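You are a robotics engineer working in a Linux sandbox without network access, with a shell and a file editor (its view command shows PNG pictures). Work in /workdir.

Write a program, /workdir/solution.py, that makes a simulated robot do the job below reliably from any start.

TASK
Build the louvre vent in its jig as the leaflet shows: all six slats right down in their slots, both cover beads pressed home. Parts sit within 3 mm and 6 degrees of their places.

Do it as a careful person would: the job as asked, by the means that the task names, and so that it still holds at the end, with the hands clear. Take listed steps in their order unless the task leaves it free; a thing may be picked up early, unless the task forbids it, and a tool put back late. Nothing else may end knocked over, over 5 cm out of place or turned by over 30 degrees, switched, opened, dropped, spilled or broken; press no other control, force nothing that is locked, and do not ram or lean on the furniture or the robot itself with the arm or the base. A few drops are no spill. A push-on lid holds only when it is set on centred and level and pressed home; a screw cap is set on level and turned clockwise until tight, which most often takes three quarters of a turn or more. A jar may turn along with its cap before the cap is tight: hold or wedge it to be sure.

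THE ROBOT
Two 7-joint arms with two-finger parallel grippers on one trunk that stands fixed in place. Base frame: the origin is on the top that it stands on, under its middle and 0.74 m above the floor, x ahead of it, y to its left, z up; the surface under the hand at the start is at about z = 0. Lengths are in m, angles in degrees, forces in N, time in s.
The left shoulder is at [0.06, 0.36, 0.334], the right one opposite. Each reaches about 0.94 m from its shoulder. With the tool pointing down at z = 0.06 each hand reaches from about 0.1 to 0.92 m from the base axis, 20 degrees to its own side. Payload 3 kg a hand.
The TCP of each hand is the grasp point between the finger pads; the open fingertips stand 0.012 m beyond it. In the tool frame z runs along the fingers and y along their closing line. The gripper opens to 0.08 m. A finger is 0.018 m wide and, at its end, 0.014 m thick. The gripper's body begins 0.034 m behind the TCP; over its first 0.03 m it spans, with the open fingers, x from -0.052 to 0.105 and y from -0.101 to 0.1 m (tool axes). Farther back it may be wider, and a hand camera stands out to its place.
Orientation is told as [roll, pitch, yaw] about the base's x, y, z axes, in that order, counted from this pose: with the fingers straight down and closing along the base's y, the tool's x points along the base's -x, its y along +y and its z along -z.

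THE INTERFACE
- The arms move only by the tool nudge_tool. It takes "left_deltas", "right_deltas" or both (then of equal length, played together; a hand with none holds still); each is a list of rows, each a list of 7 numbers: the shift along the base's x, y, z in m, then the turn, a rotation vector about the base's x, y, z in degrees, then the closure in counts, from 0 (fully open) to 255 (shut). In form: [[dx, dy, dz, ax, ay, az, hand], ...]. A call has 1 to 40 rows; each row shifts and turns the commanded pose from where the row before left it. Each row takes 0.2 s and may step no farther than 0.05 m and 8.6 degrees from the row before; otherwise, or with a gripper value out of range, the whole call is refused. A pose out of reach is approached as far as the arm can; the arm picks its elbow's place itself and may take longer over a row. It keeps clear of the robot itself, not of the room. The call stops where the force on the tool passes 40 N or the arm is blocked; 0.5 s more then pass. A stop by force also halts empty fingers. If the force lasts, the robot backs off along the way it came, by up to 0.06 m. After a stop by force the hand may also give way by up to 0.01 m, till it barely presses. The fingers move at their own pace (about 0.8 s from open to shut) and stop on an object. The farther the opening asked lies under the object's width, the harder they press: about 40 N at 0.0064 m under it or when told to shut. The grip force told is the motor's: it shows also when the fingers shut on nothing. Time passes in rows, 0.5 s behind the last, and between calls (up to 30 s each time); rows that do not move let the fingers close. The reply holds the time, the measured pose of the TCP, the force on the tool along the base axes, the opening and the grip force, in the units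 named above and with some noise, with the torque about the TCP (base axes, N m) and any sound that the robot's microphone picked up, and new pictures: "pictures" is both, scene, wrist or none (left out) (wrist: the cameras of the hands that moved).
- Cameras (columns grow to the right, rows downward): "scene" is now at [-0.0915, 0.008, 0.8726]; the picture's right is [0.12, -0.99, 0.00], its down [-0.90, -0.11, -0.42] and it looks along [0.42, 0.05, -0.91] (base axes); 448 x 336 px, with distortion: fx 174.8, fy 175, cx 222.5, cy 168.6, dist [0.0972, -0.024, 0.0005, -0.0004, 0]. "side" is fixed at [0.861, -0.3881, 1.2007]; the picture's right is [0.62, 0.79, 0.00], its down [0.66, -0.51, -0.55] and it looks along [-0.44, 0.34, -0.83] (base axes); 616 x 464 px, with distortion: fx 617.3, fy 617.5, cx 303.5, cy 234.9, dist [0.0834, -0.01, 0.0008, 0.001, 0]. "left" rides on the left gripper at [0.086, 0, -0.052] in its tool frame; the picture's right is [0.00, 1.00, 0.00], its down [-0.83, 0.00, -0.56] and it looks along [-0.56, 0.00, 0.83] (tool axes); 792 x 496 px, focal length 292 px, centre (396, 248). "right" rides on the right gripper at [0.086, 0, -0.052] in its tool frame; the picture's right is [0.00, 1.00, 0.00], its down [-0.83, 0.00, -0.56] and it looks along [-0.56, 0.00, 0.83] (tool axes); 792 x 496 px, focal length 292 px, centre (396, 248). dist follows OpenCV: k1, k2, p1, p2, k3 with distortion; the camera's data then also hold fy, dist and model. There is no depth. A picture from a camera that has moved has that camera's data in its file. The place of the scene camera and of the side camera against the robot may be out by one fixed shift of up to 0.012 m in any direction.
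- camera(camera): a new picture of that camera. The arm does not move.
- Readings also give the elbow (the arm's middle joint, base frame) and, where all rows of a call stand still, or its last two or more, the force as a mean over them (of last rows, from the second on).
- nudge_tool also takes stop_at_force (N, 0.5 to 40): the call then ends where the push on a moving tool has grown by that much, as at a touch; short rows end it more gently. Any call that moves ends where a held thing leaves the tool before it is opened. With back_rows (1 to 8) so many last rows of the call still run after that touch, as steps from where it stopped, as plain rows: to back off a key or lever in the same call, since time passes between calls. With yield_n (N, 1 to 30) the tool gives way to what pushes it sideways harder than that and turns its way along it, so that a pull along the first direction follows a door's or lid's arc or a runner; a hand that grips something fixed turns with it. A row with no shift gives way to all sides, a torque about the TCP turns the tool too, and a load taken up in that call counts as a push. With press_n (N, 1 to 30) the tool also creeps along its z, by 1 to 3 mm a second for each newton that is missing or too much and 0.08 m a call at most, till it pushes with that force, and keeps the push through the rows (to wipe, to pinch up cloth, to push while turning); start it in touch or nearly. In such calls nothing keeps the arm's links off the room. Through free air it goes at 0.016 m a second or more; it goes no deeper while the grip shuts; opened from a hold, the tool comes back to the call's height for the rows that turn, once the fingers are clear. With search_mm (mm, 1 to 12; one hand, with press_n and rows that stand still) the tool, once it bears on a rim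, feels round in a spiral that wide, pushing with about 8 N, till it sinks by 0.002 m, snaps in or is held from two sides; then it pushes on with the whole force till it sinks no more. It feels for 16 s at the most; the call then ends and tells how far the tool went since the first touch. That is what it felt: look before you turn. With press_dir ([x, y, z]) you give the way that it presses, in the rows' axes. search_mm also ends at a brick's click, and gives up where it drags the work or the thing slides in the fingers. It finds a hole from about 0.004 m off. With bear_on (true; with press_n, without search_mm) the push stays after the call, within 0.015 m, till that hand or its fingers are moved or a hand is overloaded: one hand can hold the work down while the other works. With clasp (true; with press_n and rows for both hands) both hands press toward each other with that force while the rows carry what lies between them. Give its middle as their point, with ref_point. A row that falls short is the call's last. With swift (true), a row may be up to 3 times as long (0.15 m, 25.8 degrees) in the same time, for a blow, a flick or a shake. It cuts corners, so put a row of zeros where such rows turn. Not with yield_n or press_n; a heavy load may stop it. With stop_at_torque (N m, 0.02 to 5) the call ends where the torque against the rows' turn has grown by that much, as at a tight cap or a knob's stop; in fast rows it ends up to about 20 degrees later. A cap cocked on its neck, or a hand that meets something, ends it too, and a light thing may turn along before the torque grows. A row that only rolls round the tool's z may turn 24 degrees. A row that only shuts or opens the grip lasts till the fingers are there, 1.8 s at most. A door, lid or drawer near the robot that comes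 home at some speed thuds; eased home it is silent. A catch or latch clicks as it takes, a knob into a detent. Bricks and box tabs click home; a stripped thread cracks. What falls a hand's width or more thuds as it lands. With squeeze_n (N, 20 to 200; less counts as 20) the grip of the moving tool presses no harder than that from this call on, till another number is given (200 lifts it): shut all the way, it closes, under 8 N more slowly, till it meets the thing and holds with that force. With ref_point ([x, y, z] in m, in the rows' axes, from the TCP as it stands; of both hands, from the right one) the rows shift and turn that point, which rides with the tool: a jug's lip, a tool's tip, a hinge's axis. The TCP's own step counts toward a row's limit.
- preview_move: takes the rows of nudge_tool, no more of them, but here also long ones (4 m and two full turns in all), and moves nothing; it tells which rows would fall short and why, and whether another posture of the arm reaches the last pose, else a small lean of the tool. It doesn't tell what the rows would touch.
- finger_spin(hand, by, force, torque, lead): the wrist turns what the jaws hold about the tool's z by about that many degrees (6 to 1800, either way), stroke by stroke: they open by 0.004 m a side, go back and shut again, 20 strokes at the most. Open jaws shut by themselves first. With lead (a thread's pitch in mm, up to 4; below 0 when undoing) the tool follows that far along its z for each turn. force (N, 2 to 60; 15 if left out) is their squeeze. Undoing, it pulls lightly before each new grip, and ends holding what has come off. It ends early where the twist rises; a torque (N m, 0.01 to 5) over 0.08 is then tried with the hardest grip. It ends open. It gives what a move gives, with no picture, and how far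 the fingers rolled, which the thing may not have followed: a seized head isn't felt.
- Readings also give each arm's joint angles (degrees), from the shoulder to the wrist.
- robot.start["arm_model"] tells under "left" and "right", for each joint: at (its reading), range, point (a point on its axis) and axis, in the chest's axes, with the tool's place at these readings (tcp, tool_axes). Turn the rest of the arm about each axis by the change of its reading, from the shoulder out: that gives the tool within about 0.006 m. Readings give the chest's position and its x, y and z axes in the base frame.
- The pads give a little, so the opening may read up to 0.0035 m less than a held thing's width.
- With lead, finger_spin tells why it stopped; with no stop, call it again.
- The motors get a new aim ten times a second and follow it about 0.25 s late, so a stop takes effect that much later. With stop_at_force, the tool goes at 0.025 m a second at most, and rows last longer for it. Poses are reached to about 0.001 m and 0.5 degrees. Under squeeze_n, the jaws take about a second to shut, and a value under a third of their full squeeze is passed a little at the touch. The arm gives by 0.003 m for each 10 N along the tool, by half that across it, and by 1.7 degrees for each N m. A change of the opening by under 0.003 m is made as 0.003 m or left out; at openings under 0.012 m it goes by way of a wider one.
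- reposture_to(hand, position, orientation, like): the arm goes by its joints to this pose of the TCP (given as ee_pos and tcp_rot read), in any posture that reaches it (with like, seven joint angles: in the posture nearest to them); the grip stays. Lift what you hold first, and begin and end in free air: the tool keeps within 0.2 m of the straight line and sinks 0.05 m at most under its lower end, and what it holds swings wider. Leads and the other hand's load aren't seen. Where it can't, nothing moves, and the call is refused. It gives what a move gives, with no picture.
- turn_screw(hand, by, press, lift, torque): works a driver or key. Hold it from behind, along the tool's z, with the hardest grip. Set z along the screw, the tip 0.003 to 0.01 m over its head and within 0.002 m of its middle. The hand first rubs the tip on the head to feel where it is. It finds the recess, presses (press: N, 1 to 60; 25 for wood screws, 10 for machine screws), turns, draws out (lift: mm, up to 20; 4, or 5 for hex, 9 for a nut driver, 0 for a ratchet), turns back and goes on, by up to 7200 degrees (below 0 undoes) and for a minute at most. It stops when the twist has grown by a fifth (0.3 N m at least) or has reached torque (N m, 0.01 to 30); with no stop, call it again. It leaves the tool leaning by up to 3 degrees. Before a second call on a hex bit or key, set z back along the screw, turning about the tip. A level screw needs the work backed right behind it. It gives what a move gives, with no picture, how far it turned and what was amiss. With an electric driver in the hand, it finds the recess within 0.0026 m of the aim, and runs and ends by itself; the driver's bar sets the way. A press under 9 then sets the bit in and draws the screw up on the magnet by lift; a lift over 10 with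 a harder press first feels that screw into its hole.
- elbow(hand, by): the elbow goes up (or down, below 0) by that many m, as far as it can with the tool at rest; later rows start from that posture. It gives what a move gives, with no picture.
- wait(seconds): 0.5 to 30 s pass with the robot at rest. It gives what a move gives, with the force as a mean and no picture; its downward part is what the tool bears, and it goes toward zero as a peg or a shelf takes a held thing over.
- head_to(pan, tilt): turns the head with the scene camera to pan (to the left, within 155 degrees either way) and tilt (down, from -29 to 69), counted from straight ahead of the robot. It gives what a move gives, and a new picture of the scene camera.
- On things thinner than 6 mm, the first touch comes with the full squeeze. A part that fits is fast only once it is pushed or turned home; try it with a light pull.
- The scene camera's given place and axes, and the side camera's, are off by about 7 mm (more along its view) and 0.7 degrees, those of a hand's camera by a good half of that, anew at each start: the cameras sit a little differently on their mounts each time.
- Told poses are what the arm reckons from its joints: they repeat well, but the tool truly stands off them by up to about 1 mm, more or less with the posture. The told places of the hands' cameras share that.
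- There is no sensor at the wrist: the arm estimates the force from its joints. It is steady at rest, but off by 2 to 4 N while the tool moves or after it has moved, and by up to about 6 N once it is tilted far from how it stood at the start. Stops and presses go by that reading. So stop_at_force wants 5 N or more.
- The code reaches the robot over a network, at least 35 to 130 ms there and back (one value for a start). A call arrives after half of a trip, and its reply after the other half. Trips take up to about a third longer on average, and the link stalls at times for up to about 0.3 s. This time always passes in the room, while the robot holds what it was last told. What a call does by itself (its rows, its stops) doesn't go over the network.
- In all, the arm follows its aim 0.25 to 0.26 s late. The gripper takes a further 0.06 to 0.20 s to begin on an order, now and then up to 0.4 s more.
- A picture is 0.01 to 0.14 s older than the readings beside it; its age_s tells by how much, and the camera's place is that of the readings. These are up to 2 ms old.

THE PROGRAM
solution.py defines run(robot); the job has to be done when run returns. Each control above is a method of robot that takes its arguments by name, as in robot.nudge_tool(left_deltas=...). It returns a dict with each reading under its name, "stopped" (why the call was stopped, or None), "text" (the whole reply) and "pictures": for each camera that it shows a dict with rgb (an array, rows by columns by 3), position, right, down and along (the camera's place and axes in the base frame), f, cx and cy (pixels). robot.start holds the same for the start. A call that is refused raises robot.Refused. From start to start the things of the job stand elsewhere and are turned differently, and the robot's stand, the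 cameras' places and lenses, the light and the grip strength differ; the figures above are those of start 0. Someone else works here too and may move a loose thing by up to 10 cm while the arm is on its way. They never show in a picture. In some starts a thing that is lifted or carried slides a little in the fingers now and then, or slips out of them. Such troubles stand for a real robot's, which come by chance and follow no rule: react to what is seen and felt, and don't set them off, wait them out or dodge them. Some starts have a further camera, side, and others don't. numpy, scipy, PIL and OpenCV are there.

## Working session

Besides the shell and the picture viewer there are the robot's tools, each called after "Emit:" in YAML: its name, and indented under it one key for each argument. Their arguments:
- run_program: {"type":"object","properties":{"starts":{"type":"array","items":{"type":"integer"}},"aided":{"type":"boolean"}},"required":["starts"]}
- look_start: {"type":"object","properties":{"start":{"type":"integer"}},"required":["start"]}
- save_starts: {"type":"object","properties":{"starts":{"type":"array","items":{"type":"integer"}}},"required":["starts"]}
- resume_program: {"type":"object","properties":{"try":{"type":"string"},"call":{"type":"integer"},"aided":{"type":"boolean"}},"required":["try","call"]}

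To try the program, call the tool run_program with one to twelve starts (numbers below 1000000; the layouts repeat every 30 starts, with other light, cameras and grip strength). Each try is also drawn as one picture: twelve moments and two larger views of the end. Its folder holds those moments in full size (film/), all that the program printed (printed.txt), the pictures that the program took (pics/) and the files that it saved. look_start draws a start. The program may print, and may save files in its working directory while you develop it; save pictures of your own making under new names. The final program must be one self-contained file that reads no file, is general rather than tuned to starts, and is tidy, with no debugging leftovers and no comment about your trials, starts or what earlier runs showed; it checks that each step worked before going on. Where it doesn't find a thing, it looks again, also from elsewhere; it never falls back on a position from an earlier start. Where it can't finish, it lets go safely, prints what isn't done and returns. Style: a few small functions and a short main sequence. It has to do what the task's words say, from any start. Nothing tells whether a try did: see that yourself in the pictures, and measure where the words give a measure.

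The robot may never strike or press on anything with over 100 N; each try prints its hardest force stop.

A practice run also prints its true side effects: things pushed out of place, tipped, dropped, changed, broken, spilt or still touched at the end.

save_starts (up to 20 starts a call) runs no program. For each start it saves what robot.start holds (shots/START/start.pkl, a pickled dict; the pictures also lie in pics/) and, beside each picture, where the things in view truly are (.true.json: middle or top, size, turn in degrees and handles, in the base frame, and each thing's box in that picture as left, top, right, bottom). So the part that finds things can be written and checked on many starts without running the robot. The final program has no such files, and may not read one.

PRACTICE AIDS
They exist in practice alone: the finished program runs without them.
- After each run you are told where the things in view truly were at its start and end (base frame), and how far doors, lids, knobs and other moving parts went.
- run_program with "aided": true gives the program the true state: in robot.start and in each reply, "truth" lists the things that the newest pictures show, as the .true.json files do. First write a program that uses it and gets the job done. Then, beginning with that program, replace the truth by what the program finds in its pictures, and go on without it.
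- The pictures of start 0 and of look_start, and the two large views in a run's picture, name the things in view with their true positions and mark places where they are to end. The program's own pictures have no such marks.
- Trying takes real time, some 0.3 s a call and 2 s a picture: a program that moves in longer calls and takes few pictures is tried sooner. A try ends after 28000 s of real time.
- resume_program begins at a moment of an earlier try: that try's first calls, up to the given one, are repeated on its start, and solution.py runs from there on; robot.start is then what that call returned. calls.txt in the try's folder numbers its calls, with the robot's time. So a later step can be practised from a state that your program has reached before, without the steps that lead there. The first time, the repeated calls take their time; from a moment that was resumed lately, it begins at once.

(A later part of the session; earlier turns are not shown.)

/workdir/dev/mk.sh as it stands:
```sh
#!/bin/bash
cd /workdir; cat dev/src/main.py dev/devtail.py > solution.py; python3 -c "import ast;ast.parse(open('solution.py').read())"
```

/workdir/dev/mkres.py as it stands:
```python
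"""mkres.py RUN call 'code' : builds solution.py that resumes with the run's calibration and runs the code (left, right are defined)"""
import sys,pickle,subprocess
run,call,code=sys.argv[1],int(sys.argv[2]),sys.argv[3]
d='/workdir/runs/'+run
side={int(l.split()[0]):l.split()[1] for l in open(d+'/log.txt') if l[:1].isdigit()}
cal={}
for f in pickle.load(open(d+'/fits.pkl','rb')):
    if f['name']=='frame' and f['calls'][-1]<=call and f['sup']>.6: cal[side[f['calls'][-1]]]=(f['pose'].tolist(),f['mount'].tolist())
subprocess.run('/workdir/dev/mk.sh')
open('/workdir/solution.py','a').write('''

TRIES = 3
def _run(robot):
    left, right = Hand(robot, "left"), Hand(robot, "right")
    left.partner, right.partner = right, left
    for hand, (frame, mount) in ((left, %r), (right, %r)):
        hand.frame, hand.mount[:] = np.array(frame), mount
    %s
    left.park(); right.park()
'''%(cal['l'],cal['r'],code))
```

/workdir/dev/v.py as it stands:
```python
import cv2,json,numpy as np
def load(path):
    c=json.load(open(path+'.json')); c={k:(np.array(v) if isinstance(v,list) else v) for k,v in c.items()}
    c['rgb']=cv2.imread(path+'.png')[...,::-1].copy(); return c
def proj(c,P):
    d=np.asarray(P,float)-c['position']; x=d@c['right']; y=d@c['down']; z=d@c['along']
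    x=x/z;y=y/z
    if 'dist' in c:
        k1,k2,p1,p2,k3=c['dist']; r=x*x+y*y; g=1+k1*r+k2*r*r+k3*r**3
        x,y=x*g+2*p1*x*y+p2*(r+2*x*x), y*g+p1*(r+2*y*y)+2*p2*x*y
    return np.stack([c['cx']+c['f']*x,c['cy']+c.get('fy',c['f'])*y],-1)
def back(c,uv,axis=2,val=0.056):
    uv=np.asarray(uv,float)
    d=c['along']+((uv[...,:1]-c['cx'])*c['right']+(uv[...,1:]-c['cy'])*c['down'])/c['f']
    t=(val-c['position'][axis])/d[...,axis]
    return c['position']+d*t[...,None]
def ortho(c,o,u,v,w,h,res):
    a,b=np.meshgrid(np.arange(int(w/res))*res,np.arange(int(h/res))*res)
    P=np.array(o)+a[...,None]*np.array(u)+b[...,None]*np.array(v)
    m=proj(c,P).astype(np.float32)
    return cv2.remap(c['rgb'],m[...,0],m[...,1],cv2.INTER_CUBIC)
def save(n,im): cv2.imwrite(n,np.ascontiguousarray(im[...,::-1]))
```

```bash
cd /workdir/dev; python3 mkres.py 049_start401 46 "left.park(); attempt(recover_slat, left); _log('RESULT', [keep_trying(fit_slat, left, k, remedy=recover_slat) for k in (2,1,0)])"; cat lg.sh; ./lg.sh 049_start401 40 50; ls /workdir/runs | tail -12; cat devtail.py
```

```text
#!/bin/bash
# lg.sh RUN from to : compact log
awk -v a=$2 -v b=${3:-99999} '/^[0-9]/{n=$1} n>=a && n<=b' /workdir/runs/$1/log.txt | sed -E 's/ nudge//; s/ T \[[^]]*\]//; s/ moved \[[^]]*\]//; s/ +/ /g; s/stopped in row/STOP/; s/\((left|right) hand\): //' | cut -c1-${W:-190}
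40 l t80 n3 g255 pictu [421.1 314.7 156.7] [0.1, 21.0, -0.2] F [0.6, -1.1, 1.8] op0.0 [ -1 -2 7 148 3 55 4] 
 search 40 [[360.0, 316.0]]
 fit slat [40] sup 1.00 at [359.4 315.1 43.4] [ 0. 0. -0.1] ERR [-0.6 0.1 0.4] true yaw -90.0 tilt 0 
41 l t81 n4 g172 [359.3 314.7 106.3] [-0.1, 17.1, -0.2] F [-0.1, -1.2, 1.5] op26.0 [ 0 -4 8 162 5 39 4] 
42 l t84 n10 g172 stop_ [359.2 315.1 66.4] [-0.1, 17.1, -0.2] F [-1.0, -1.9, 3.4] op26.0 [ 0 4 8 162 3 31 4] 
43 l t85 n1 g255 [359.2 315.1 66.4] [-0.1, 17.1, -0.2] F [-0.8, -1.7, 3.5] op5.0 [ 0 4 8 162 3 31 4] 
44 l t87 n7 g255 [358.9 315. 131.7] [-0.1, 17.1, -0.2] F [0.3, -1.8, 1.9] op5.0 [ 1 -10 8 162 5 44 3] 
45 l t89 n9 g175 [373.6 69.3 110.2] [32.7, 17.1, 10.6] F [-1.0, -2.4, 1.7] op24.9 [ 22 23 24 124 -14 72 62] 
 DROP
46 l t90 n1 g255 [373.6 69.3 110.2] [32.7, 17.1, 10.6] F [-1.0, -2.4, 1.7] op0.0 [ 22 23 24 124 -14 72 62] 
## fit_slat: the part has slipped
47 l t92 n3 g255 [373.8 69.6 130.2] [32.6, 17.1, 10.6] F [-0.6, -2.1, 1.3] op0.0 [ 22 21 24 124 -13 74 60] 
48 l t93 n4 g255 [373.3 69.5 271. ] [32.5, 17.0, 10.5] F [-0.6, -1.4, 0.2] op0.0 [ 21 6 26 119 -7 91 55] 
49 l t96 n10 g255 [419.9 440.2 340.7] [0.1, 17.2, 0.1] F [1.1, -3.3, 1.2] op0.0 [ -1 -21 -9 137 -6 81 -7] 
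50 l t98 n7 g255 pictu [422.1 319.4 181.9] [0.0, 20.8, 0.1] F [-0.5, -1.4, 1.5] op0.0 [ 7 -6 -1 147 2 59 4] 
 search 50 [[359.0, 363.0]]
047_start308
048_start308
049_start400
049_start401
049_start402
049_start403
049_start404
049_start405
049_start406
049_start407
049_start408
049_start409


# ---- dev instrumentation ----
import sys as _sys, time as _time, re as _re, pickle as _pickle, traceback as _tb
np.set_printoptions(suppress=True, linewidth=220, precision=2)
_LOG = open('log.txt', 'w'); _N = [0]; _T = [None]; _FITS = []
def _log(*a): __builtins_print(*a, file=_LOG); _LOG.flush()
__builtins_print = print
def print(*a):
    __builtins_print('c%d' % _N[0], *a); _log('##', *a)
class _Rob:
    def __init__(s, r): s.r = r; s.start = r.start; s.Refused = r.Refused
    def __getattr__(s, name):
        def call(**kw):
            o = getattr(s.r, name)(**kw); _N[0] += 1
            side = 'left' if 'left_deltas' in kw or kw.get('hand') == 'left' else 'right'
            rows = kw.get(side + '_deltas', [[0] * 7])
            extra = [l for l in o['text'].split('\n') if l.startswith('heard') or 'went since' in l or 'short' in l]
            st = _re.sub(r'the force on the tool changed by as much.*', 'TOUCH', o['stopped'] or '')[:110]
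            _log(_N[0], side[0], name[:5], 't%.0f' % o['time_s'], 'n%d g%d' % (len(rows), rows[-1][6]), ','.join(k[:5] for k in kw if 'deltas' not in k), (np.array(o[side + '_ee_pos']) * 1000).round(1), o[side + '_tcp_rot'],
                 'F', o[side + '_ft_force'], 'T', o[side + '_torque'], 'op%.1f' % (o[side + '_opening'] * 1000), np.round(o[side + '_joint angles']).astype(int), st, *extra)
            if o.get('truth'): _T[0] = o['truth']
            for p in o.get('pictures', {}).values(): p['call'] = _N[0]
            return o
        return call
_vi = View.__init__
def _vinit(s, picture, mount): _vi(s, picture, mount); s.call = picture.get('call')
View.__init__ = _vinit
_fit = fit
def fit(views, shape, guess, slack, *a, **k):
    m0 = views[0].mount.copy()
    p, sup = _fit(views, shape, guess, slack, *a, **k)
    name = getattr(shape, 'name', 'frame'); tr = ''
    c = [t for t in _T[0] or [] if t['name'] in ('louvre ' + name, 'cover ' + name)]
    if c:
        t = min(c, key=lambda t: np.linalg.norm(t['centre'] - p[:3, 3])); q = apply(p, (0, 0, dict(frame=-.018, slat=0, bead=-.0045)[name]))
        tr = 'ERR %s true yaw %s tilt %s' % (((q - t['centre']) * 1000).round(1), t['yaw'], t['tilt'])
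    _log('   fit', name, [v.call for v in views], 'sup %.2f' % sup, 'moved', offset(guess, p), 'at', (p[:3, 3] * 1000).round(1), Rotation.from_matrix(p[:3, :3]).as_euler('xyz', degrees=True).round(1), tr, ('mount %s' % views[0].mount) if k.get('calibrate') else '')
    _FITS.append(dict(calls=[v.call for v in views], name=name, guess=guess.copy(), slack=slack, a=a, k=k, mount=m0, pose=p.copy(), sup=sup))
    return p, sup
_las = look_at_slot
def look_at_slot(hand, slot):
    global _log
    keep = _log; lines = []; _log = lambda *a: (lines.append(a) if a[0] == '   fit' and a[1] == 'slat' else keep(*a))
    try: r = _las(hand, slot)
    finally: _log = keep
    best = max(lines, key=lambda a: a[3])
    _log('   SLOT', slot, 'proud', None if r is None else round(r * 1000, 1), 'sups', ' '.join(a[3][4:] for a in lines), best[-2])
    return r
_search = search
_SEARCH = []
def search(view, *a, **k):
    _SEARCH.append((view.call, view.mount.copy(), a, k)); _pickle.dump(_SEARCH, open('search.pkl', 'wb'))
    r = _search(view, *a, **k); _log('   search', view.call, [(p[:2, 3] * 1000).round().tolist() for p in r]); return r
_survey = survey
def survey(views, *a, **k):
    r = _survey(views, *a, **k); _log('   survey', [v.call for v in views], [(p[:3, 3] * 1000).round().tolist() for p in r]); return r
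_fl = find_loose
def find_loose(hand, part, *a):
    r = _fl(hand, part, *a)
    _log('   LOOSE', part.name, None if r is None else (offset(hand.spot(), r)[:3].round(), Rotation.from_matrix(r[:3, :3]).as_euler('xyz', degrees=True).round())); return r
_run = run
def run(robot):
    try: _run(_Rob(robot))
    except Exception: _log(_tb.format_exc()); raise
    finally: _pickle.dump(_FITS, open('fits.pkl', 'wb'))
```

Emit:
resume_program:
  try: "049_start401"
  call: 46
  aided: true

```text
start 401: the program ran to its end; ended at 252 s after 71 calls; force stops 0; side effects: none; picture: runs/050_start401/film.png
truly, at the start (base frame, m): louvre slat middle [0.36, 0.265, 0.043], turned -90.0 degrees; louvre slat middle [0.36, 0.315, 0.043], turned -90.0 degrees; louvre slat middle [0.36, 0.365, 0.043], turned -90.0 degrees; louvre slat middle [0.36, -0.125, 0.043], turned -90.0 degrees; louvre slat middle [0.36, -0.175, 0.043], turned -90.0 degrees; louvre slat middle [0.36, -0.225, 0.043], turned -90.0 degrees; cover bead middle [0.36, -0.3, 0.033], turned 0.0 degrees; cover bead middle [0.36, 0.44, 0.033], turned 0.0 degrees; louvre vent leaflet middle [0.636, 0.035, 0.133], turned -94.0 degrees; louvre frame middle [0.36, 0.07, 0.038], turned -90.0 degrees; louvre vent kit board middle [0.36, 0.07, 0.018], turned -90.0 degrees
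truly, at the end (base frame, m): louvre slat middle [0.36, 0.144, 0.039], turned -90.0 degrees; louvre slat middle [0.361, 0.086, 0.039], turned -90.0 degrees; louvre slat middle [0.361, 0.115, 0.039], turned -90.0 degrees; louvre slat middle [0.36, -0.125, 0.043], turned -90.0 degrees; louvre slat middle [0.36, -0.175, 0.043], turned -90.0 degrees; louvre slat middle [0.36, -0.225, 0.043], turned -90.0 degrees; cover bead middle [0.36, -0.3, 0.033], turned 0.0 degrees; cover bead middle [0.36, 0.44, 0.033], turned 0.0 degrees; blue buffing cloth middle [0.351, 0.605, 0.018], its own corners [[0.242, 0.576, 0.001], [0.35, 0.602, 0.001], [0.471, 0.672, 0.001], [0.374, 0.541, 0.001]], 26% lying open
```

```bash
cd /workdir/dev; grep -E "##|RESULT|LOOSE|STOP|stopped" /workdir/runs/050_start401/log.txt | cut -c1-200; python3 mkres.py 049_start402 45 "left.park(); attempt(recover_slat, left); _log('RESULT', [keep_trying(fit_slat, left, k, remedy=recover_slat) for k in (2,1,0)])"; ./lg.sh 049_start402 43 47
```

```text
   LOOSE slat (array([ 9., 54.,  3.]), array([-89.,  -1.,  -9.]))
RESULT [True, True, True]
43 l t87 n7 g255 [360. 315.4 131.1] [0.0, 17.1, 0.0] F [-0.7, -0.8, -2.9] op5.1 [ 0 -9 8 162 5 44 4] 
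44 l t89 n9 g174 [374.4 69.8 109.7] [32.7, 16.9, 10.7] F [0.2, 1.1, -0.5] op25.1 [ 22 23 24 124 -15 72 62] 
 DROP
45 l t90 n1 g255 [374.4 69.9 109.7] [32.6, 16.9, 10.7] F [0.2, 1.0, -0.4] op0.0 [ 22 23 24 124 -15 72 62] 
## fit_slat: the part has slipped
46 l t92 n3 g255 [374.6 69.9 130.1] [32.6, 16.9, 10.7] F [-0.3, 1.4, -1.2] op0.0 [ 21 21 24 124 -14 74 61] 
47 l t93 n4 g255 [374.9 70.3 270.7] [32.5, 16.8, 10.6] F [-0.8, 0.4, -0.4] op0.0 [ 20 6 26 119 -8 91 55] 
```

Emit:
resume_program:
  try: "049_start402"
  call: 45
  aided: true

```text
start 402: the program ran to its end; ended at 315 s after 85 calls; force stops 0; side effects: none; picture: runs/051_start402/film.png
truly, at the start (base frame, m): louvre slat middle [0.36, 0.265, 0.043], turned -90.0 degrees; louvre slat middle [0.36, 0.315, 0.043], turned -90.0 degrees; louvre slat middle [0.36, 0.365, 0.043], turned -90.0 degrees; louvre slat middle [0.36, -0.125, 0.043], turned -90.0 degrees; louvre slat middle [0.36, -0.175, 0.043], turned -90.0 degrees; louvre slat middle [0.36, -0.225, 0.043], turned -90.0 degrees; cover bead middle [0.36, -0.3, 0.033], turned 0.0 degrees; cover bead middle [0.36, 0.44, 0.033], turned 0.0 degrees; louvre vent leaflet middle [0.632, 0.158, 0.133], turned -87.0 degrees; louvre frame middle [0.36, 0.07, 0.038], turned -90.0 degrees; louvre vent kit board middle [0.36, 0.07, 0.018], turned -90.0 degrees
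truly, at the end (base frame, m): louvre slat middle [0.36, 0.144, 0.039], turned -90.0 degrees; louvre slat middle [0.36, 0.115, 0.039], turned -90.0 degrees; louvre slat middle [0.359, 0.086, 0.039], turned -90.0 degrees; louvre slat middle [0.36, -0.125, 0.043], turned -90.0 degrees; louvre slat middle [0.36, -0.175, 0.043], turned -90.0 degrees; louvre slat middle [0.36, -0.225, 0.043], turned -90.0 degrees; cover bead middle [0.36, -0.3, 0.033], turned 0.0 degrees; cover bead middle [0.36, 0.44, 0.033], turned 0.0 degrees; blue buffing cloth middle [0.351, 0.605, 0.018], its own corners [[0.242, 0.576, 0.001], [0.35, 0.602, 0.001], [0.471, 0.672, 0.001], [0.374, 0.541, 0.001]], 26% lying open; louvre vent leaflet middle [0.632, 0.158, 0.133], turned -87.0 degrees
c26 fit_slat: no upright slat is to be seen
```

```bash
cd /workdir/dev; grep -E "##|RESULT|LOOSE|STOP|stopped" /workdir/runs/051_start402/log.txt | cut -c1-200; ./lg.sh 051_start402 1 30 | cut -c1-150;  python3 mkres.py 049_start409 60 "left.park(); attempt(recover_slat, left); _log('RESULT', [keep_trying(fit_slat, left, k, remedy=recover_slat) for k in (2,1,0)])"; ./lg.sh 049_start409 58 62
```

```text
   LOOSE slat None
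## fit_slat: no upright slat is to be seen
   LOOSE slat (array([ 9., 58.,  2.]), array([ 77.,  -5., -21.]))
RESULT [True, True, True]
1 l t91 n2 g0 [374.5 70.3 130.6] [32.5, 16.8, 10.5] F [-0.8, 1.3, -0.4] op79.7 [ 21 21 24 124 -14 74 61] 
2 l t93 n4 g0 [374.7 70.1 270.6] [32.5, 16.8, 10.6] F [-1.2, 0.3, -1.3] op79.7 [ 20 6 26 119 -8 91 55] 
3 l t96 n10 g0 [420.1 440.8 340.7] [-0.1, 17.0, -0.1] F [-1.0, -0.3, 0.2] op79.7 [ -1 -21 -9 137 -6 81 -7] 
4 l t98 n7 g0 pictu [422.5 320.4 181.8] [0.0, 21.1, -0.1] F [-1.3, 1.1, -0.5] op79.7 [ 6 -5 -1 147 2 59 4] 
 search 4 [[359.0, 364.0]]
5 l t99 n4 g0 pictu [421.2 363.8 156.5] [0.0, 21.1, 0.0] F [-1.0, 0.1, -0.5] op79.7 [ 3 -2 -4 148 0 55 0] 
 search 5 [[360.0, 367.0]]
 fit slat [5] sup 1.00 at [360.3 365.8 43.2] [-0.3 0. 0. ] ERR [0.3 0.8 0.2] true yaw -90.0 tilt 0 
6 l t101 n8 g0 pictu [421.9 150.6 217.1] [0.0, 21.1, -0.1] F [-1.2, 0.1, -1.2] op79.7 [ 16 -2 10 137 10 64 20] 
7 l t103 n6 g0 pictu [422. -9.2 217.1] [0.0, 21.1, -0.1] F [-1.8, 0.9, -1.3] op79.7 [ 25 12 17 120 11 65 36] 
8 l t104 n4 g0 pictu [421.7 70.9 216.3] [0.0, 21.1, 0.0] F [-1.2, 1.4, -1.6] op79.7 [ 20 4 14 130 12 64 28] 
 search 8 [[435.0, 20.0], [285.0, 64.0]]
 fit slat [6, 7, 8] sup 0.69 at [434.9 16.5 41.2] [95.5 0.3 90. ] ERR [ 65.9 -125.5 -14.8] true yaw -84.0 tilt 49 
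 fit slat [6, 7, 8] sup 0.74 at [285.6 66.1 39.4] [ 93.1 -0.1 -89.9] ERR [-74.4 -77.9 0.4] true yaw -90.0 tilt 46 
 search 8 [[375.0, 173.0], [343.0, -38.0]]
 fit slat [6, 7, 8] sup 0.30 at [374.6 178.5 40.9] [-19.1 -3.7 -3.1] ERR [14.6 34.5 1.9] true yaw -90.0 tilt 46 
 fit slat [6, 7, 8] sup 0.46 at [336.9 -44.9 37.7] [-3.8 -0.4 0.3] ERR [-23.1 80.1 -5.3] true yaw -90.0 tilt 0 
 survey [6, 7, 8] [[288.0, 55.0, 60.0], [437.0, 53.0, 60.0]]
 fit slat [6, 7, 8] sup 0.61 at [285.4 53.3 53.5] [121.1 1.3 -90.4] ERR [-74.6 -90.7 14.5] true yaw -90.0 tilt 46 
 fit slat [6, 7, 8] sup 0.68 at [435.3 54.8 54. ] [ 58. 4.3 -88.7] ERR [ 66.3 -87.2 -2. ] true yaw -84.0 tilt 49 
 fit slat [6, 7, 8] sup 0.26 at [292.5 53.3 59.7] [143.8 1.3 -90.2] ERR [-67.5 -90.7 20.7] true yaw -90.0 tilt 46 
 fit slat [6, 7, 8] sup 0.70 at [438.2 53.8 56.9] [ 77.1 3.3 -89.1] ERR [ 69.2 -88.2 0.9] true yaw -84.0 tilt 49 
 fit slat [6, 7, 8] sup 0.42 at [286.1 55.7 60.7] [ 91.9 2.1 -90.8] ERR [-73.9 -88.3 21.7] true yaw -90.0 tilt 46 
 fit slat [6, 7, 8] sup 0.15 at [431.3 55.6 56.9] [ 21.9 9. -87.5] ERR [ 62.3 -86.4 0.9] true yaw -84.0 tilt 49 
 fit slat [6, 7, 8] sup 0.25 at [289.6 53.1 63.1] [109.9 7.8 -87.4] ERR [-70.4 -90.9 24.1] true yaw -90.0 tilt 46 
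 fit slat [6, 7, 8] sup 0.26 at [435.9 53.3 62.7] [ 55.1 15.4 -89.6] ERR [ 66.9 -88.7 6.7] true yaw -84.0 tilt 49 
 fit slat [6, 7, 8] sup 0.20 at [289.6 53.4 59.9] [115.5 -8.2 -91.8] ERR [-70.4 -90.6 20.9] true yaw -90.0 tilt 46 
 fit slat [6, 7, 8] sup 0.15 at [438.3 52.8 58.4] [ 51.2 3.1 -79. ] ERR [ 69.3 -89.2 2.4] true yaw -84.0 tilt 49 
 LOOSE slat None
9 l t130 n4 g0 pictu [422.4 69.8 156.1] [0.0, 21.1, -0.1] F [-1.3, 0.3, 0.0] op79.7 [ 21 11 14 131 11 56 27] 
 fit frame [9] sup 0.86 at [360.4 70.9 56.2] [ 0.1 -0. -0. ] ERR [0.4 0.9 0.2] true yaw -90.0 tilt 0 
 SLOT 2 proud None sups 0.00 0.01 0.00 0.00 0.00 0.00 0.00 0.00 0.05 ERR [ -8.7 -78.9 6.7] true yaw -84.0 tilt 49
10 l t132 n9 g0 pictu [421.8 321.1 181.7] [0.0, 21.1, -0.1] F [-0.1, 0.1, -1.1] op79.7 [ 5 -5 0 147 2 59 4] 
 search 10 [[360.0, 364.0]]
11 l t134 n4 g0 pictu [420.9 363.9 157.2] [0.0, 21.1, -0.1] F [-1.7, -1.4, -0.4] op79.7 [ 2 -2 -3 148 0 55 0] 
 search 11 [[361.0, 367.0]]
 fit slat [11] sup 1.00 at [360.5 365.6 43.2] [-0.3 -0. 0. ] ERR [0.5 0.6 0.2] true yaw -90.0 tilt 0 
12 l t135 n4 g172 [360.4 365.6 106.6] [0.0, 16.7, 0.0] F [0.0, 0.0, -1.1] op26.5 [ 2 -5 -3 163 -1 38 0] 
13 l t138 n11 g172 stop_ [361. 365.5 66.4] [0.0, 16.7, 0.0] F [1.2, -0.8, -0.5] op26.5 [ 2 4 -3 162 0 30 -1] 
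14 l t139 n1 g255 [360.9 365.5 66.5] [0.0, 16.7, 0.0] F [1.3, -0.7, -0.4] op5.1 [ 2 4 -3 162 0 30 -1] 
15 l t141 n7 g255 [360.2 365.6 130.9] [0.0, 16.7, 0.0] F [-0.4, 0.6, -1.7] op5.1 [ 2 -10 -3 163 -1 44 0] 
16 l t144 n11 g255 pictu [375.2 40.5 110.9] [32.8, 16.9, 10.7] F [-1.7, 1.0, -0.9] op5.1 [ 28 26 20 119 -12 74 62] 
 fit frame [16] sup 0.95 at [360.5 70.8 56.1] [ 0.1 -0. -0. ] ERR [0.5 0.8 0.1] true yaw -90.0 tilt 0 
 fit slat [16] sup 0.84 at [373.4 53. 91.4] [31.2 2.7 1.8] ERR [0.4 1. 0.4] true yaw -90.0 tilt 30 
17 l t145 n1 g255 [361. 40.2 98.9] [32.3, 14.2, 8.5] F [-0.6, 0.8, -1.0] op5.1 [ 30 25 20 123 -15 70 64] 
18 l t149 n17 g255 stop_ [361.3 51.3 87.3] [32.3, 14.3, 8.6] F [-0.2, 0.8, -0.9] op5.1 [ 29 25 19 124 -15 68 64] 
19 l t150 n1 g190 [361.2 51.3 87.3] [32.3, 14.3, 8.6] F [-0.3, 0.9, -0.7] op20.0 [ 29 25 19 124 -15 68 64] 
20 l t151 n2 g190 [361.2 51.3 87.3] [32.3, 14.3, 8.6] F [-0.2, 0.9, -0.7] op20.0 [ 29 25 19 124 -15 68 64] 
21 l t152 n1 g255 [361.2 51.3 87.2] [32.3, 14.3, 8.6] F [-0.3, 1.0, -0.7] op0.0 [ 29 25 19 124 -15 68 64] 
22 l t153 n4 g255 [360.9 51.8 116.8] [32.3, 14.3, 8.6] F [0.0, 0.2, -0.6] op0.0 [ 29 21 20 124 -14 71 63] 
23 l t155 n6 g255 pictu [422.5 69.6 156.7] [0.1, 20.9, 0.1] F [-2.0, 0.8, -2.4] op0.0 [ 14 11 21 131 9 56 29] 
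 fit frame [23] sup 0.83 at [360.4 71. 56.1] [ 0.1 -0. -0. ] ERR [0.4 1. 0.1] true yaw -90.0 tilt 0 
 SLOT 2 proud -0.3 sups 0.67 0.66 0.00 0.00 0.02 0.02 0.03 0.03 0.05 ERR [0.4 0.8 0. ] true yaw -90.0 tilt 46
24 l t157 n3 g255 pictu [421.9 98.5 156.5] [0.1, 20.9, 0.1] F [-0.7, 0.1, -1.6] op0.0 [ 12 9 20 134 10 55 26] 
 fit frame [24] sup 0.94 at [360.4 71. 56. ] [ 0.1 -0. -0. ] ERR [ 0.4 1. -0. ] true yaw -90.0 tilt 0 
 SLOT 1 proud None sups 0.01 0.01 0.01 0.01 0.06 0.00 0.00 0.00 0.03 ERR [ 0.4 17.3 12.4] true yaw -90.0 tilt 46
25 l t159 n8 g255 pictu [421.6 320.6 181.3] [0.1, 20.9, 0.1] F [-1.0, -0.3, -1.5] op0.0 [ -1 -5 7 147 3 59 4] 
 search 25 []
26 l t161 n5 g255 pictu [421.6 321.2 281.9] [0.0, 21.1, 0.0] F [-0.7, 0.8, -1.7] op0.0 [ -1 -16 6 141 3 76 3] 
 search 26 []
## fit_slat: no upright slat is to be seen
27 l t162 n3 g255 [421.6 321.3 302.4] [0.0, 21.0, 0.0] F [-0.4, -0.3, -1.9] op0.0 [ -1 -17 6 139 3 79 3] 
28 l t163 n1 g255 [421.5 321.3 302.1] [0.0, 21.1, 0.0] F [-0.4, -0.3, -2.0] op0.0 [ -1 -17 6 139 3 79 3] 
29 l t164 n4 g255 [419.6 440.2 339.5] [-0.1, 17.1, -0.1] F [-1.5, -0.2, -1.2] op0.0 [ -8 -21 -3 137 -4 81 -9] 
30 l t166 n7 g255 pictu [422.5 320.6 181.6] [0.1, 21.0, 0.1] F [-1.3, -0.4, -0.2] op0.0 [ 0 -5 6 147 3 59 4] 
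 search 30 []
58 l t112 n7 g255 [309.4 314.9 131.2] [0.0, 16.8, 0.3] F [-0.1, 0.3, -1.3] op5.1 [ 1 -18 9 171 8 44 3] 
59 l t114 n10 g174 [323.7 -9.6 110.8] [32.6, 16.7, 10.5] F [-1.1, -0.3, -0.7] op25.1 [ 26 28 29 118 -13 75 70] 
 DROP
60 l t115 n1 g255 [323.6 -9.5 110.6] [32.6, 16.7, 10.5] F [-1.5, 0.6, -0.4] op0.0 [ 26 28 29 118 -13 75 70] 
## fit_slat: the part has slipped
61 l t116 n2 g255 [323.2 -9.3 130.8] [32.6, 16.7, 10.5] F [1.0, 0.2, -1.5] op0.0 [ 26 26 30 118 -12 77 70] 
62 l t118 n4 g255 [323.3 -9.5 269.9] [32.5, 16.7, 10.5] F [-0.3, 0.9, -2.1] op0.0 [ 24 12 32 113 -5 93 65] 
```

```bash
cd /workdir/dev; cat multi.py; ls /workdir/runs/051_start402/pics | head -30; python3 multi.py 2 1 0 792 0 496 051:402:6 051:402:7 051:402:8 051:402:9
```

```text
"""multi.py ncols scale x0 x1 y0 y1 RUN:call ... ; the first picture at or after the call"""
from tv import *
n=int(sys.argv[1]); sc=float(sys.argv[2]); x0,x1,y0,y1=map(int,sys.argv[3:7]); ims=[]
for a in sys.argv[7:]:
    r,s,c=a.split(':'); cp=callpics('%s_start%s'%(r,s)); c=min(k for k in cp if k>=int(c))
    im=cv2.resize(load(cp[c])['rgb'][y0:y1,x0:x1],None,fx=sc,fy=sc,interpolation=cv2.INTER_AREA if sc<1 else cv2.INTER_CUBIC); cv2.putText(im,'%s:%d'%(s,c),(5,20),0,0.6,(255,255,0),2); ims.append(im)
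while len(ims)%n: ims.append(ims[0]*0)
save('/workdir/dev/t.png',np.vstack([np.hstack(ims[i:i+n]) for i in range(0,len(ims),n)]))
066_left.json
066_left.png
067_left.json
067_left.png
068_left.json
068_left.png
070_left.json
070_left.png
071_left.json
071_left.png
072_left.json
072_left.png
074_left.json
074_left.png
075_left.json
075_left.png
081_left.json
081_left.png
089_left.json
089_left.png
090_left.json
090_left.png
091_left.json
091_left.png
093_left.json
093_left.png
097_left.json
097_left.png
098_left.json
098_left.png
```

Emit:
resume_program:
  try: "049_start409"
  call: 60
  aided: true

```text
start 409: the program ran to its end; ended at 264 s after 51 calls; force stops 0; side effects: none; picture: runs/052_start409/film.png
truly, at the start (base frame, m): louvre slat middle [0.31, 0.215, 0.043], turned -90.0 degrees; louvre slat middle [0.31, 0.265, 0.043], turned -90.0 degrees; louvre slat middle [0.31, 0.315, 0.043], turned -90.0 degrees; louvre slat middle [0.31, -0.175, 0.043], turned -90.0 degrees; louvre slat middle [0.31, -0.225, 0.043], turned -90.0 degrees; louvre slat middle [0.31, -0.275, 0.043], turned -90.0 degrees; cover bead middle [0.31, -0.35, 0.033], turned 0.0 degrees; cover bead middle [0.31, 0.39, 0.033], turned 0.0 degrees; louvre vent leaflet middle [0.58, 0.085, 0.133], turned -89.0 degrees; louvre frame middle [0.31, 0.02, 0.038], turned -90.0 degrees; louvre vent kit board middle [0.31, 0.02, 0.018], turned -90.0 degrees
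truly, at the end (base frame, m): louvre slat middle [0.309, 0.093, 0.039], turned -90.0 degrees; louvre slat middle [0.31, 0.064, 0.039], turned -90.0 degrees; louvre slat middle [0.309, 0.035, 0.039], turned -90.0 degrees; louvre slat middle [0.31, -0.175, 0.043], turned -90.0 degrees; louvre slat middle [0.31, -0.225, 0.043], turned -90.0 degrees; louvre slat middle [0.31, -0.275, 0.043], turned -90.0 degrees; cover bead middle [0.31, -0.35, 0.033], turned 0.0 degrees; cover bead middle [0.31, 0.39, 0.033], turned 0.0 degrees; blue buffing cloth middle [0.301, 0.555, 0.018], its own corners [[0.192, 0.526, 0.001], [0.3, 0.552, 0.001], [0.421, 0.622, 0.001], [0.324, 0.491, 0.001]], 26% lying open
```

```bash
cd /workdir/dev; grep -E "##|RESULT|LOOSE|STOP|stopped" /workdir/runs/052_start409/log.txt | cut -c1-200; cat tv.py | head -40; python3 multi.py 2 1 0 792 0 496 051:402:6 051:402:7 051:402:8 051:402:9
```

```text
   LOOSE slat (array([17., 68.,  3.]), array([ 46., -18., -14.]))
23 l nudge t217 n11 g255 stop_ [361.9 216.   50.1] [-0.2, 27.9, 0.0] F [-0.1, 0.2, 1.0] T [-0.03, -0.03, 0.07] op5.9 [ 12  15  10 149  11  43  12] stopped in row 7 (left hand): TOUCH
25 l nudge t220 n11 g255 stop_ [361.3 217.1  49.9] [-0.2, 27.9, 0.0] F [1.1, 1.1, -0.9] T [-0.06, 0.03, 0.14] op5.9 [ 12  15  10 149  11  43  11] stopped in row 7 (left hand): TOUCH
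27 l nudge t223 n11 g255 stop_ [361.  213.8  49.8] [-0.2, 27.9, 0.0] F [-0.5, 1.1, -0.4] T [-0.08, 0.09, 0.19] op5.9 [ 12  15  10 149  11  43  12] stopped in row 7 (left hand): TOUCH
29 l nudge t226 n11 g255 stop_ [361.6 216.   50.2] [-0.1, 27.9, 0.0] F [-0.4, 0.5, 0.6] T [0.01, 0.0, 0.13] op5.9 [ 12  15  10 149  11  43  12] stopped in row 8 (left hand): TOUCH
RESULT [True, True, True]
import sys,glob,os,json,time; sys.path.insert(0,'/workdir/dev/src'); sys.path.insert(0,'/workdir/dev')
import numpy as np,cv2
np.set_printoptions(suppress=True,linewidth=200,precision=2)
from v import load,save
def draw(V,pic,view,items,scale=1):
    im=cv2.resize(pic['rgb'],None,fx=scale,fy=scale,interpolation=cv2.INTER_CUBIC)
    for shape,body in items:
        p,n,at,ok=V.find_edges(view,shape,body,2); uv=view.project(body,p)
        for q,a,o in zip(uv,at,ok):
            cv2.circle(im,tuple((((q+.5)*scale-.5)*16).round().astype(int)),14,(0,255,0) if o and np.linalg.norm(q-a)<1 else (255,0,0),-1,cv2.LINE_AA,4)
    return im
FXY={2:None}
def layout(d):
    t=json.load(open(f'/workdir/shots/{d%30}/pics/000_scene.true.json')); t=t if isinstance(t,list) else t['things']
    b=[x['centre'] for x in t if x['name']=='cover bead']; return b[0][0],round((b[0][1]+b[1][1])/2,3)
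def pics(run,side): return [f[:-4] for f in sorted(glob.glob(f'/workdir/runs/{run}/pics/*_{side}.png'))]
def callpics(run):
    """call number -> picture path, from the dev log"""
    calls=[int(l.split()[0]) for l in open(f'/workdir/runs/{run}/log.txt') if l[0].isdigit() and 'pictu' in l]
    fs=[f[:-4] for f in sorted(glob.glob(f'/workdir/runs/{run}/pics/*.png')) if not os.path.basename(f).startswith('000')]
    if len(calls)!=len(fs): print('picture count differs',len(calls),len(fs))
    return dict(zip(calls,fs))
```

View /workdir/dev/t.png

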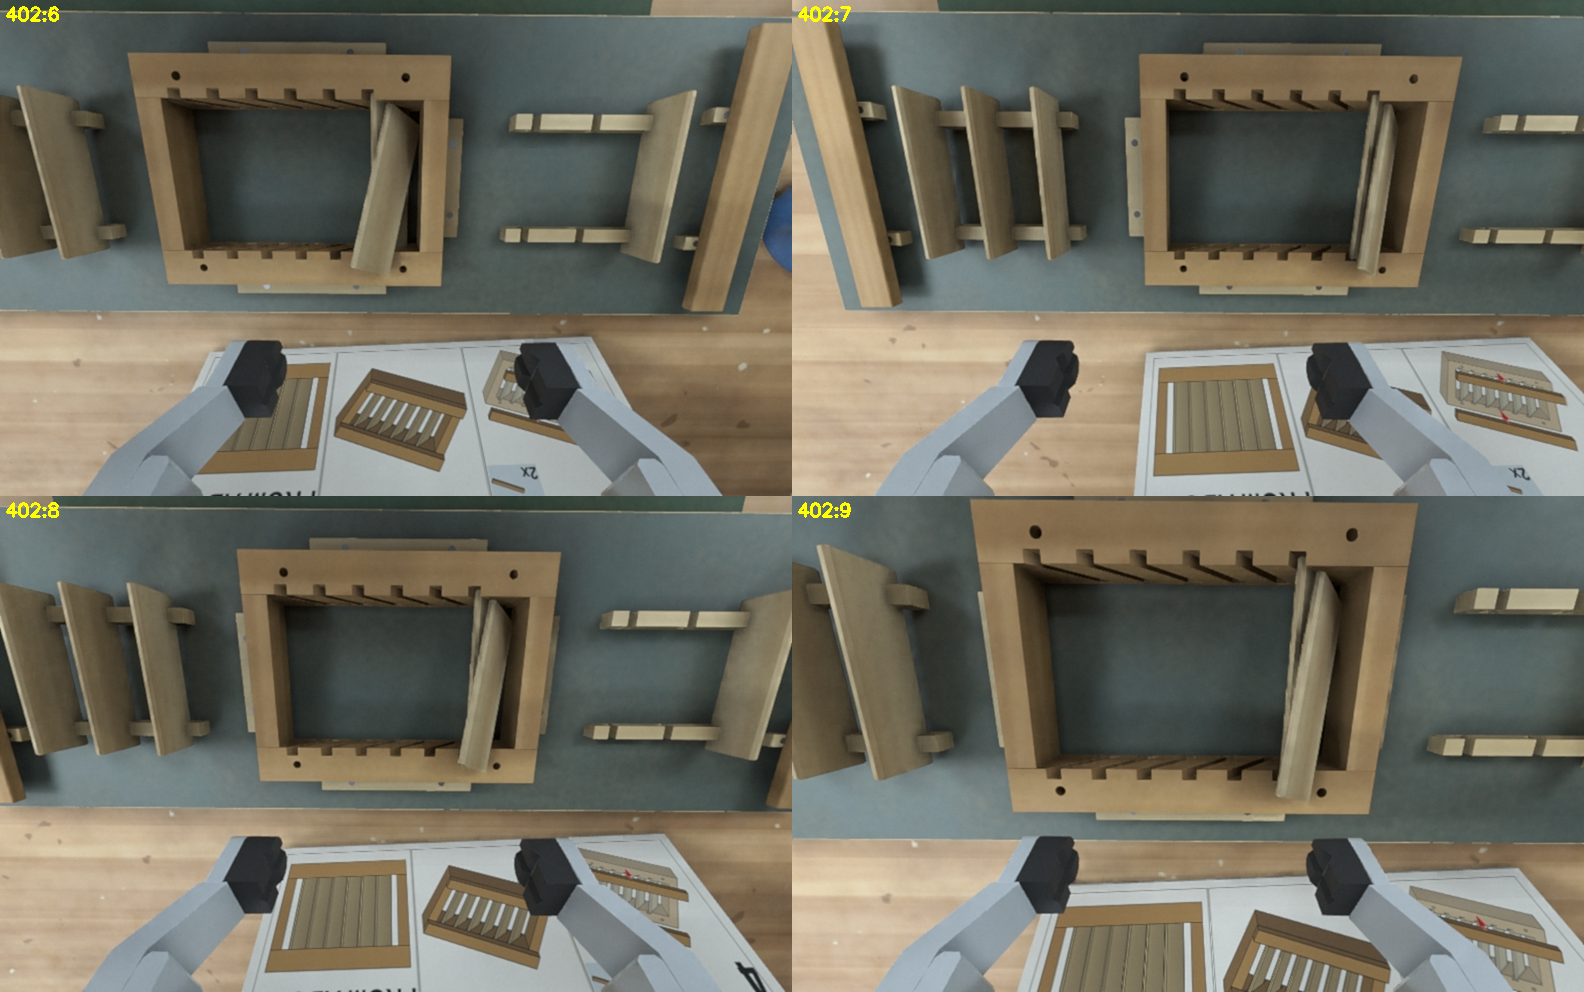

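```bash
cd /workdir/runs; grep -H "stopped in row" */log.txt | grep -v TOUCH | sed -E 's/ T \[[^]]*\]//; s/ +/ /g' | cut -c1-260 | tail -40; ls | wc -l; ls 046_start303
```

```text
021_start130/log.txt:98 r nudge t187 n7 g255 [ 361.1 -273.7 99.6] [0.0, 16.7, 0.1] F [1.0, 0.3, -1.4] op0.0 [ 2 -2 13 161 8 37 8] stopped in row 4 (right hand): the held thing left the tool; the commanded pose is now the measured one
021_start130/log.txt:159 r nudge t313 n2 g255 [420.4 261.2 296. ] [-6.0, 22.2, -3.3] F [1.6, -0.6, 1.1] op0.0 [ 43 55 29 42 -6 101 66] stopped in row 2 (left hand): the force on the tool passed its limit at 44 N (the readings are from after the 
021_start132/log.txt:103 r nudge t190 n7 g255 pictu [ 367.5 -140.4 120.6] [15.4, 17.9, 5.0] F [-3.8, -0.6, 1.1] op0.0 [ 14 2 16 152 33 41 -1] stopped in row 3 (right hand): the held thing left the tool; the commanded pose is now the measured one
022_start150/log.txt:37 l nudge t75 n7 g255 [310.1 314.2 131.5] [-0.1, 17.0, -0.1] F [-0.5, 0.0, 0.4] op0.0 [ 9 -18 0 171 4 44 6] stopped in row 7 (left hand): the held thing left the tool; the commanded pose is now the measured one
023_start140/log.txt:23 l nudge t169 n15 g255 press,press [412.5 273. 32.7] [0.1, 0.1, 0.4] F [1.5, 0.5, 0.5] op7.3 [ 11 16 1 160 -6 5 18] stopped in row 4 (left hand): the force on the tool passed its limit at 69 N (the readings are from after the 
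026_start157/log.txt:192 r nudge t370 n5 g255 press,press,searc [235.8 120.7 72.8] [-0.1, 20.4, 90.0] F [0.8, -2.0, 0.7] op29.2 [ 51 30 21 119 -20 55 -4] stopped in row 5 (right hand): it sank and bears again, or is held from two sides; the commanded pose is n
026_start158/log.txt:72 r nudge t142 n7 g255 [ 310.4 -175.7 106.4] [0.2, 16.8, 0.1] F [2.1, 0.6, -0.5] op0.0 [ 6 -5 29 162 20 37 17] stopped in row 5 (right hand): the held thing left the tool; the commanded pose is now the measured one
026_start163/log.txt:215 l nudge t489 n7 g255 [359.7 169.8 120.9] [0.4, 19.9, 0.1] F [1.5, 1.0, -0.2] op0.0 [ 13 1 16 152 13 45 19] stopped in row 4 (left hand): the held thing left the tool; the commanded pose is now the measured one
026_start163/log.txt:269 r nudge t605 n5 g255 press,press,searc [285.8 -78.5 71.4] [0.1, 20.9, 88.6] F [0.5, -3.8, 2.7] op29.3 [ 22 12 31 150 -29 41 -10] stopped in row 5 (right hand): it sank and bears again, or is held from two sides; the commanded pose is n
026_start163/log.txt:275 r nudge t616 n29 g255 stop_ [287.1 -80.4 80.5] [-0.1, 9.8, 89.9] F [1.3, -0.8, -0.3] op0.0 [ 18 6 31 157 -22 26 -20] stopped in row 20 (right hand): the force on the tool passed its limit at 75 N (the readings are from after th heard: 
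028_start153/log.txt:32 l nudge t405 n7 g255 [467.5 402.8 74.4] [-0.3, 9.8, 0.0] F [0.6, 0.6, -1.5] op0.0 [ -5 12 -1 148 -1 30 -5] stopped in row 5 (left hand): the held thing left the tool; the commanded pose is now the measured one
035_start163/log.txt:3 r nudge t616 n29 g255 stop_ [287.1 -80. 80.6] [0.0, 10.1, 89.9] F [1.1, -0.9, -1.7] op0.0 [ 18 7 31 157 -22 27 -19] stopped in row 20 (right hand): the force on the tool passed its limit at 62 N (the readings are from after th heard: sna
036_start163/log.txt:5 r nudge t616 n25 g255 press,press [286.6 -80.7 80.5] [0.1, 9.6, 90.0] F [2.4, -2.2, -1.9] op0.0 [ 18 6 31 157 -22 26 -20] stopped in row 3 (right hand): the force on the tool passed its limit at 45 N (the readings are from after the hear
037_start163/log.txt:3 r nudge t616 n28 g215 stop_ [286.7 -80. 80.6] [0.1, 9.6, 89.9] F [1.3, -0.8, -1.8] op12.5 [ 18 6 31 157 -22 26 -20] stopped in row 19 (right hand): the force on the tool passed its limit at 70 N (the readings are from after th heard: sna
038_start163/log.txt:1 r nudge t608 n14 g255 stop_ [285.7 -78.7 71.5] [0.0, 20.9, 88.7] F [0.9, 0.8, 3.6] op29.3 [ 22 12 31 150 -29 41 -10] stopped in row 9 (right hand): the force on the tool passed its limit at 46 N (the readings are from after the
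041_start160/log.txt:28 l nudge t57 n7 g255 [359.5 214.9 104.9] [0.1, 17.0, 0.1] F [1.3, 2.1, -0.7] op0.0 [ 13 0 11 158 11 39 14] stopped in row 5 (left hand): the held thing left the tool; the commanded pose is now the measured one
041_start161/log.txt:193 l nudge t497 n7 g255 [465.9 398.3 99.3] [0.1, 10.0, 1.5] F [0.1, 1.5, -2.3] op0.0 [-17 8 11 148 -4 34 -1] stopped in row 7 (left hand): the held thing left the tool; the commanded pose is now the measured one
041_start162/log.txt:89 l nudge t240 n19 g255 press,press [403.1 216.6 49.3] [-0.3, 9.8, -0.1] F [-0.5, -0.3, -0.7] op0.3 [ 8 13 12 154 2 22 18] stopped in row 3 (left hand): the force on the tool passed its limit at 74 N (the readings are from after the 
041_start162/log.txt:308 r nudge t809 n5 g255 press,press,searc [286.4 71.2 71.8] [0.0, 20.8, 90.1] F [1.2, 0.7, 1.0] op29.1 [ 40 27 25 124 -26 53 -7] stopped in row 5 (right hand): it sank and bears again, or is held from two sides; the commanded pose is now 
041_start166/log.txt:112 l nudge t338 n7 g255 [429.3 168.9 79.9] [0.0, 9.7, -6.3] F [-0.9, 0.3, 2.9] op0.0 [ 15 12 11 147 2 30 18] stopped in row 5 (left hand): the held thing left the tool; the commanded pose is now the measured one
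041_start166/log.txt:295 r nudge t755 n5 g255 press,press,searc [236. 19.7 72.3] [0.0, 20.3, 90.5] F [1.5, 0.6, 4.8] op29.2 [ 40 19 26 138 -23 46 -5] stopped in row 5 (right hand): it sank and bears again, or is held from two sides; the commanded pose is now t
041_start178/log.txt:46 l nudge t115 n7 g255 [309.8 164.1 119. ] [-0.1, 17.0, -0.1] F [2.3, 0.4, 1.6] op0.0 [ 16 -6 19 161 18 40 20] stopped in row 6 (left hand): the held thing left the tool; the commanded pose is now the measured one
041_start178/log.txt:381 r nudge t1355 n7 g255 [ 326.1 -308.1 96.7] [-0.2, 19.9, 5.9] F [0.9, 4.0, -1.6] op0.0 [ -7 -6 18 166 5 39 0] stopped in row 5 (right hand): the held thing left the tool; the commanded pose is now the measured one
041_start178/log.txt:400 r nudge t1395 n5 g255 press,press,searc [236.1 -80. 71.9] [-0.2, 20.3, 90.0] F [1.2, 4.5, 1.5] op29.2 [ 21 9 37 155 -26 38 -8] stopped in row 5 (right hand): it sank and bears again, or is held from two sides; the commanded pose is now
046_start303/log.txt:129 l nudge t255 n7 g255 [359.8 439.5 84.7] [0.2, 20.0, 0.1] F [1.6, -1.6, -0.7] op0.0 [-25 2 11 159 -8 38 -6] stopped in row 4 (left hand): the held thing left the tool; the commanded pose is now the measured one
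046_start303/log.txt:148 l nudge t307 n5 g255 press,press,searc [432.6 68.7 73.1] [0.2, 20.3, -89.4] F [0.4, 0.5, 0.0] op29.0 [ 8 26 33 130 -40 50 -18] stopped in row 5 (left hand): it sank and bears again, or is held from two sides; the commanded pose is now 
046_start303/log.txt:174 r nudge t386 n5 g255 press,press,searc [285.7 69.2 72.7] [0.0, 20.0, 90.6] F [0.8, 0.6, 1.7] op29.0 [ 44 26 21 126 -23 51 -9] stopped in row 5 (right hand): it sank and bears again, or is held from two sides; the commanded pose is now 
046_start304/log.txt:159 r nudge t353 n5 g255 press,press,searc [285.6 19.6 72.2] [0.0, 20.2, 90.1] F [-0.7, -0.5, 1.8] op29.1 [ 40 21 21 135 -24 47 -10] stopped in row 5 (right hand): it sank and bears again, or is held from two sides; the commanded pose is n
046_start305/log.txt:196 r nudge t463 n5 g255 press,press,searc [235.6 19.5 71.8] [0.1, 19.7, 90.4] F [-0.3, -0.2, -1.9] op29.1 [ 50 17 17 139 -18 44 -8] stopped in row 5 (right hand): it sank and bears again, or is held from two sides; the commanded pose is n
046_start308/log.txt:43 l nudge t83 n7 g255 [309.9 264.9 103.4] [0.0, 17.1, -0.4] F [0.7, -0.9, -0.5] op0.0 [ 7 -9 13 169 13 37 8] stopped in row 5 (left hand): the held thing left the tool; the commanded pose is now the measured one
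046_start308/log.txt:74 l nudge t160 n11 g255 pictu [324.4 -7. 111.3] [32.6, 17.1, 10.2] F [0.3, 1.3, 0.2] op0.0 [ 23 29 33 118 -14 75 71] stopped in row 10 (left hand): the held thing left the tool; the commanded pose is now the measured one
046_start308/log.txt:91 l nudge t240 n1 g255 [370.2 41.6 69.9] [-0.2, 10.2, -12.4] F [2.0, 1.9, 1.7] op6.1 [ 24 18 19 142 -1 30 31] stopped in row 1 (left hand): the held thing left the tool; the commanded pose is now the measured one
046_start309/log.txt:190 r nudge t400 n5 g255 press,press,searc [285.2 72.3 74. ] [-0.1, 19.7, 90.0] F [-1.4, -0.9, 3.2] op29.3 [ 45 26 20 125 -22 51 -9] stopped in row 5 (right hand): it sank and bears again, or is held from two sides; the commanded pose is n
046_start310/log.txt:158 r nudge t338 n5 g255 press,press,searc [286.7 19.3 75.1] [-0.1, 19.8, 90.2] F [0.8, -0.1, 0.7] op29.0 [ 40 20 20 135 -23 46 -10] stopped in row 5 (right hand): it sank and bears again, or is held from two sides; the commanded pose is n
046_start313/log.txt:169 r nudge t391 n5 g255 [ 480.5 -304.3 107. ] [-0.1, 9.6, -0.2] F [-2.2, -2.0, -1.2] op0.0 [ 8 8 0 145 2 36 6] stopped in row 5 (right hand): the held thing left the tool; the commanded pose is now the measured one
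046_start314/log.txt:160 r nudge t298 n5 g255 press,press,searc [286.2 120.5 73.1] [-0.1, 20.3, 90.3] F [1.7, 1.5, 0.0] op29.0 [ 50 31 18 115 -21 56 -9] stopped in row 5 (right hand): it sank and bears again, or is held from two sides; the commanded pose is no
049_start403/log.txt:100 l nudge t305 n24 g255 stop_ [441.6 73.1 40.1] [0.0, 10.1, -0.9] F [-1.2, -0.3, -1.3] op0.1 [ 26 25 9 135 4 29 30] stopped in row 23 (left hand): the force on the tool passed its limit at 40 N (the readings are from after the
049_start404/log.txt:125 l nudge t412 n5 g255 press,press [449.5 276.8 39.3] [0.0, 10.2, 0.2] F [-0.7, 0.8, 0.7] op0.0 [ -6 18 15 148 -7 24 16] stopped in row 4 (left hand): the force on the tool passed its limit at 40 N (the readings are from after the 
049_start408/log.txt:178 l nudge t474 n5 g255 [361.9 113.4 87.5] [0.2, 17.4, 0.0] F [0.0, 0.2, 1.5] op0.0 [ 12 10 23 148 10 37 27] stopped in row 5 (left hand): the held thing left the tool; the commanded pose is now the measured one
049_start408/log.txt:210 r nudge t564 n7 g255 [ 359.8 -277. 105.6] [0.1, 16.9, -1.3] F [1.0, -1.0, -1.2] op0.0 [ 7 -3 8 161 8 38 9] stopped in row 5 (right hand): the held thing left the tool; the commanded pose is now the measured one
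134
calls.txt
film
film.png
fits.pkl
log.txt
pics
printed.txt
search.pkl
solution.py
```

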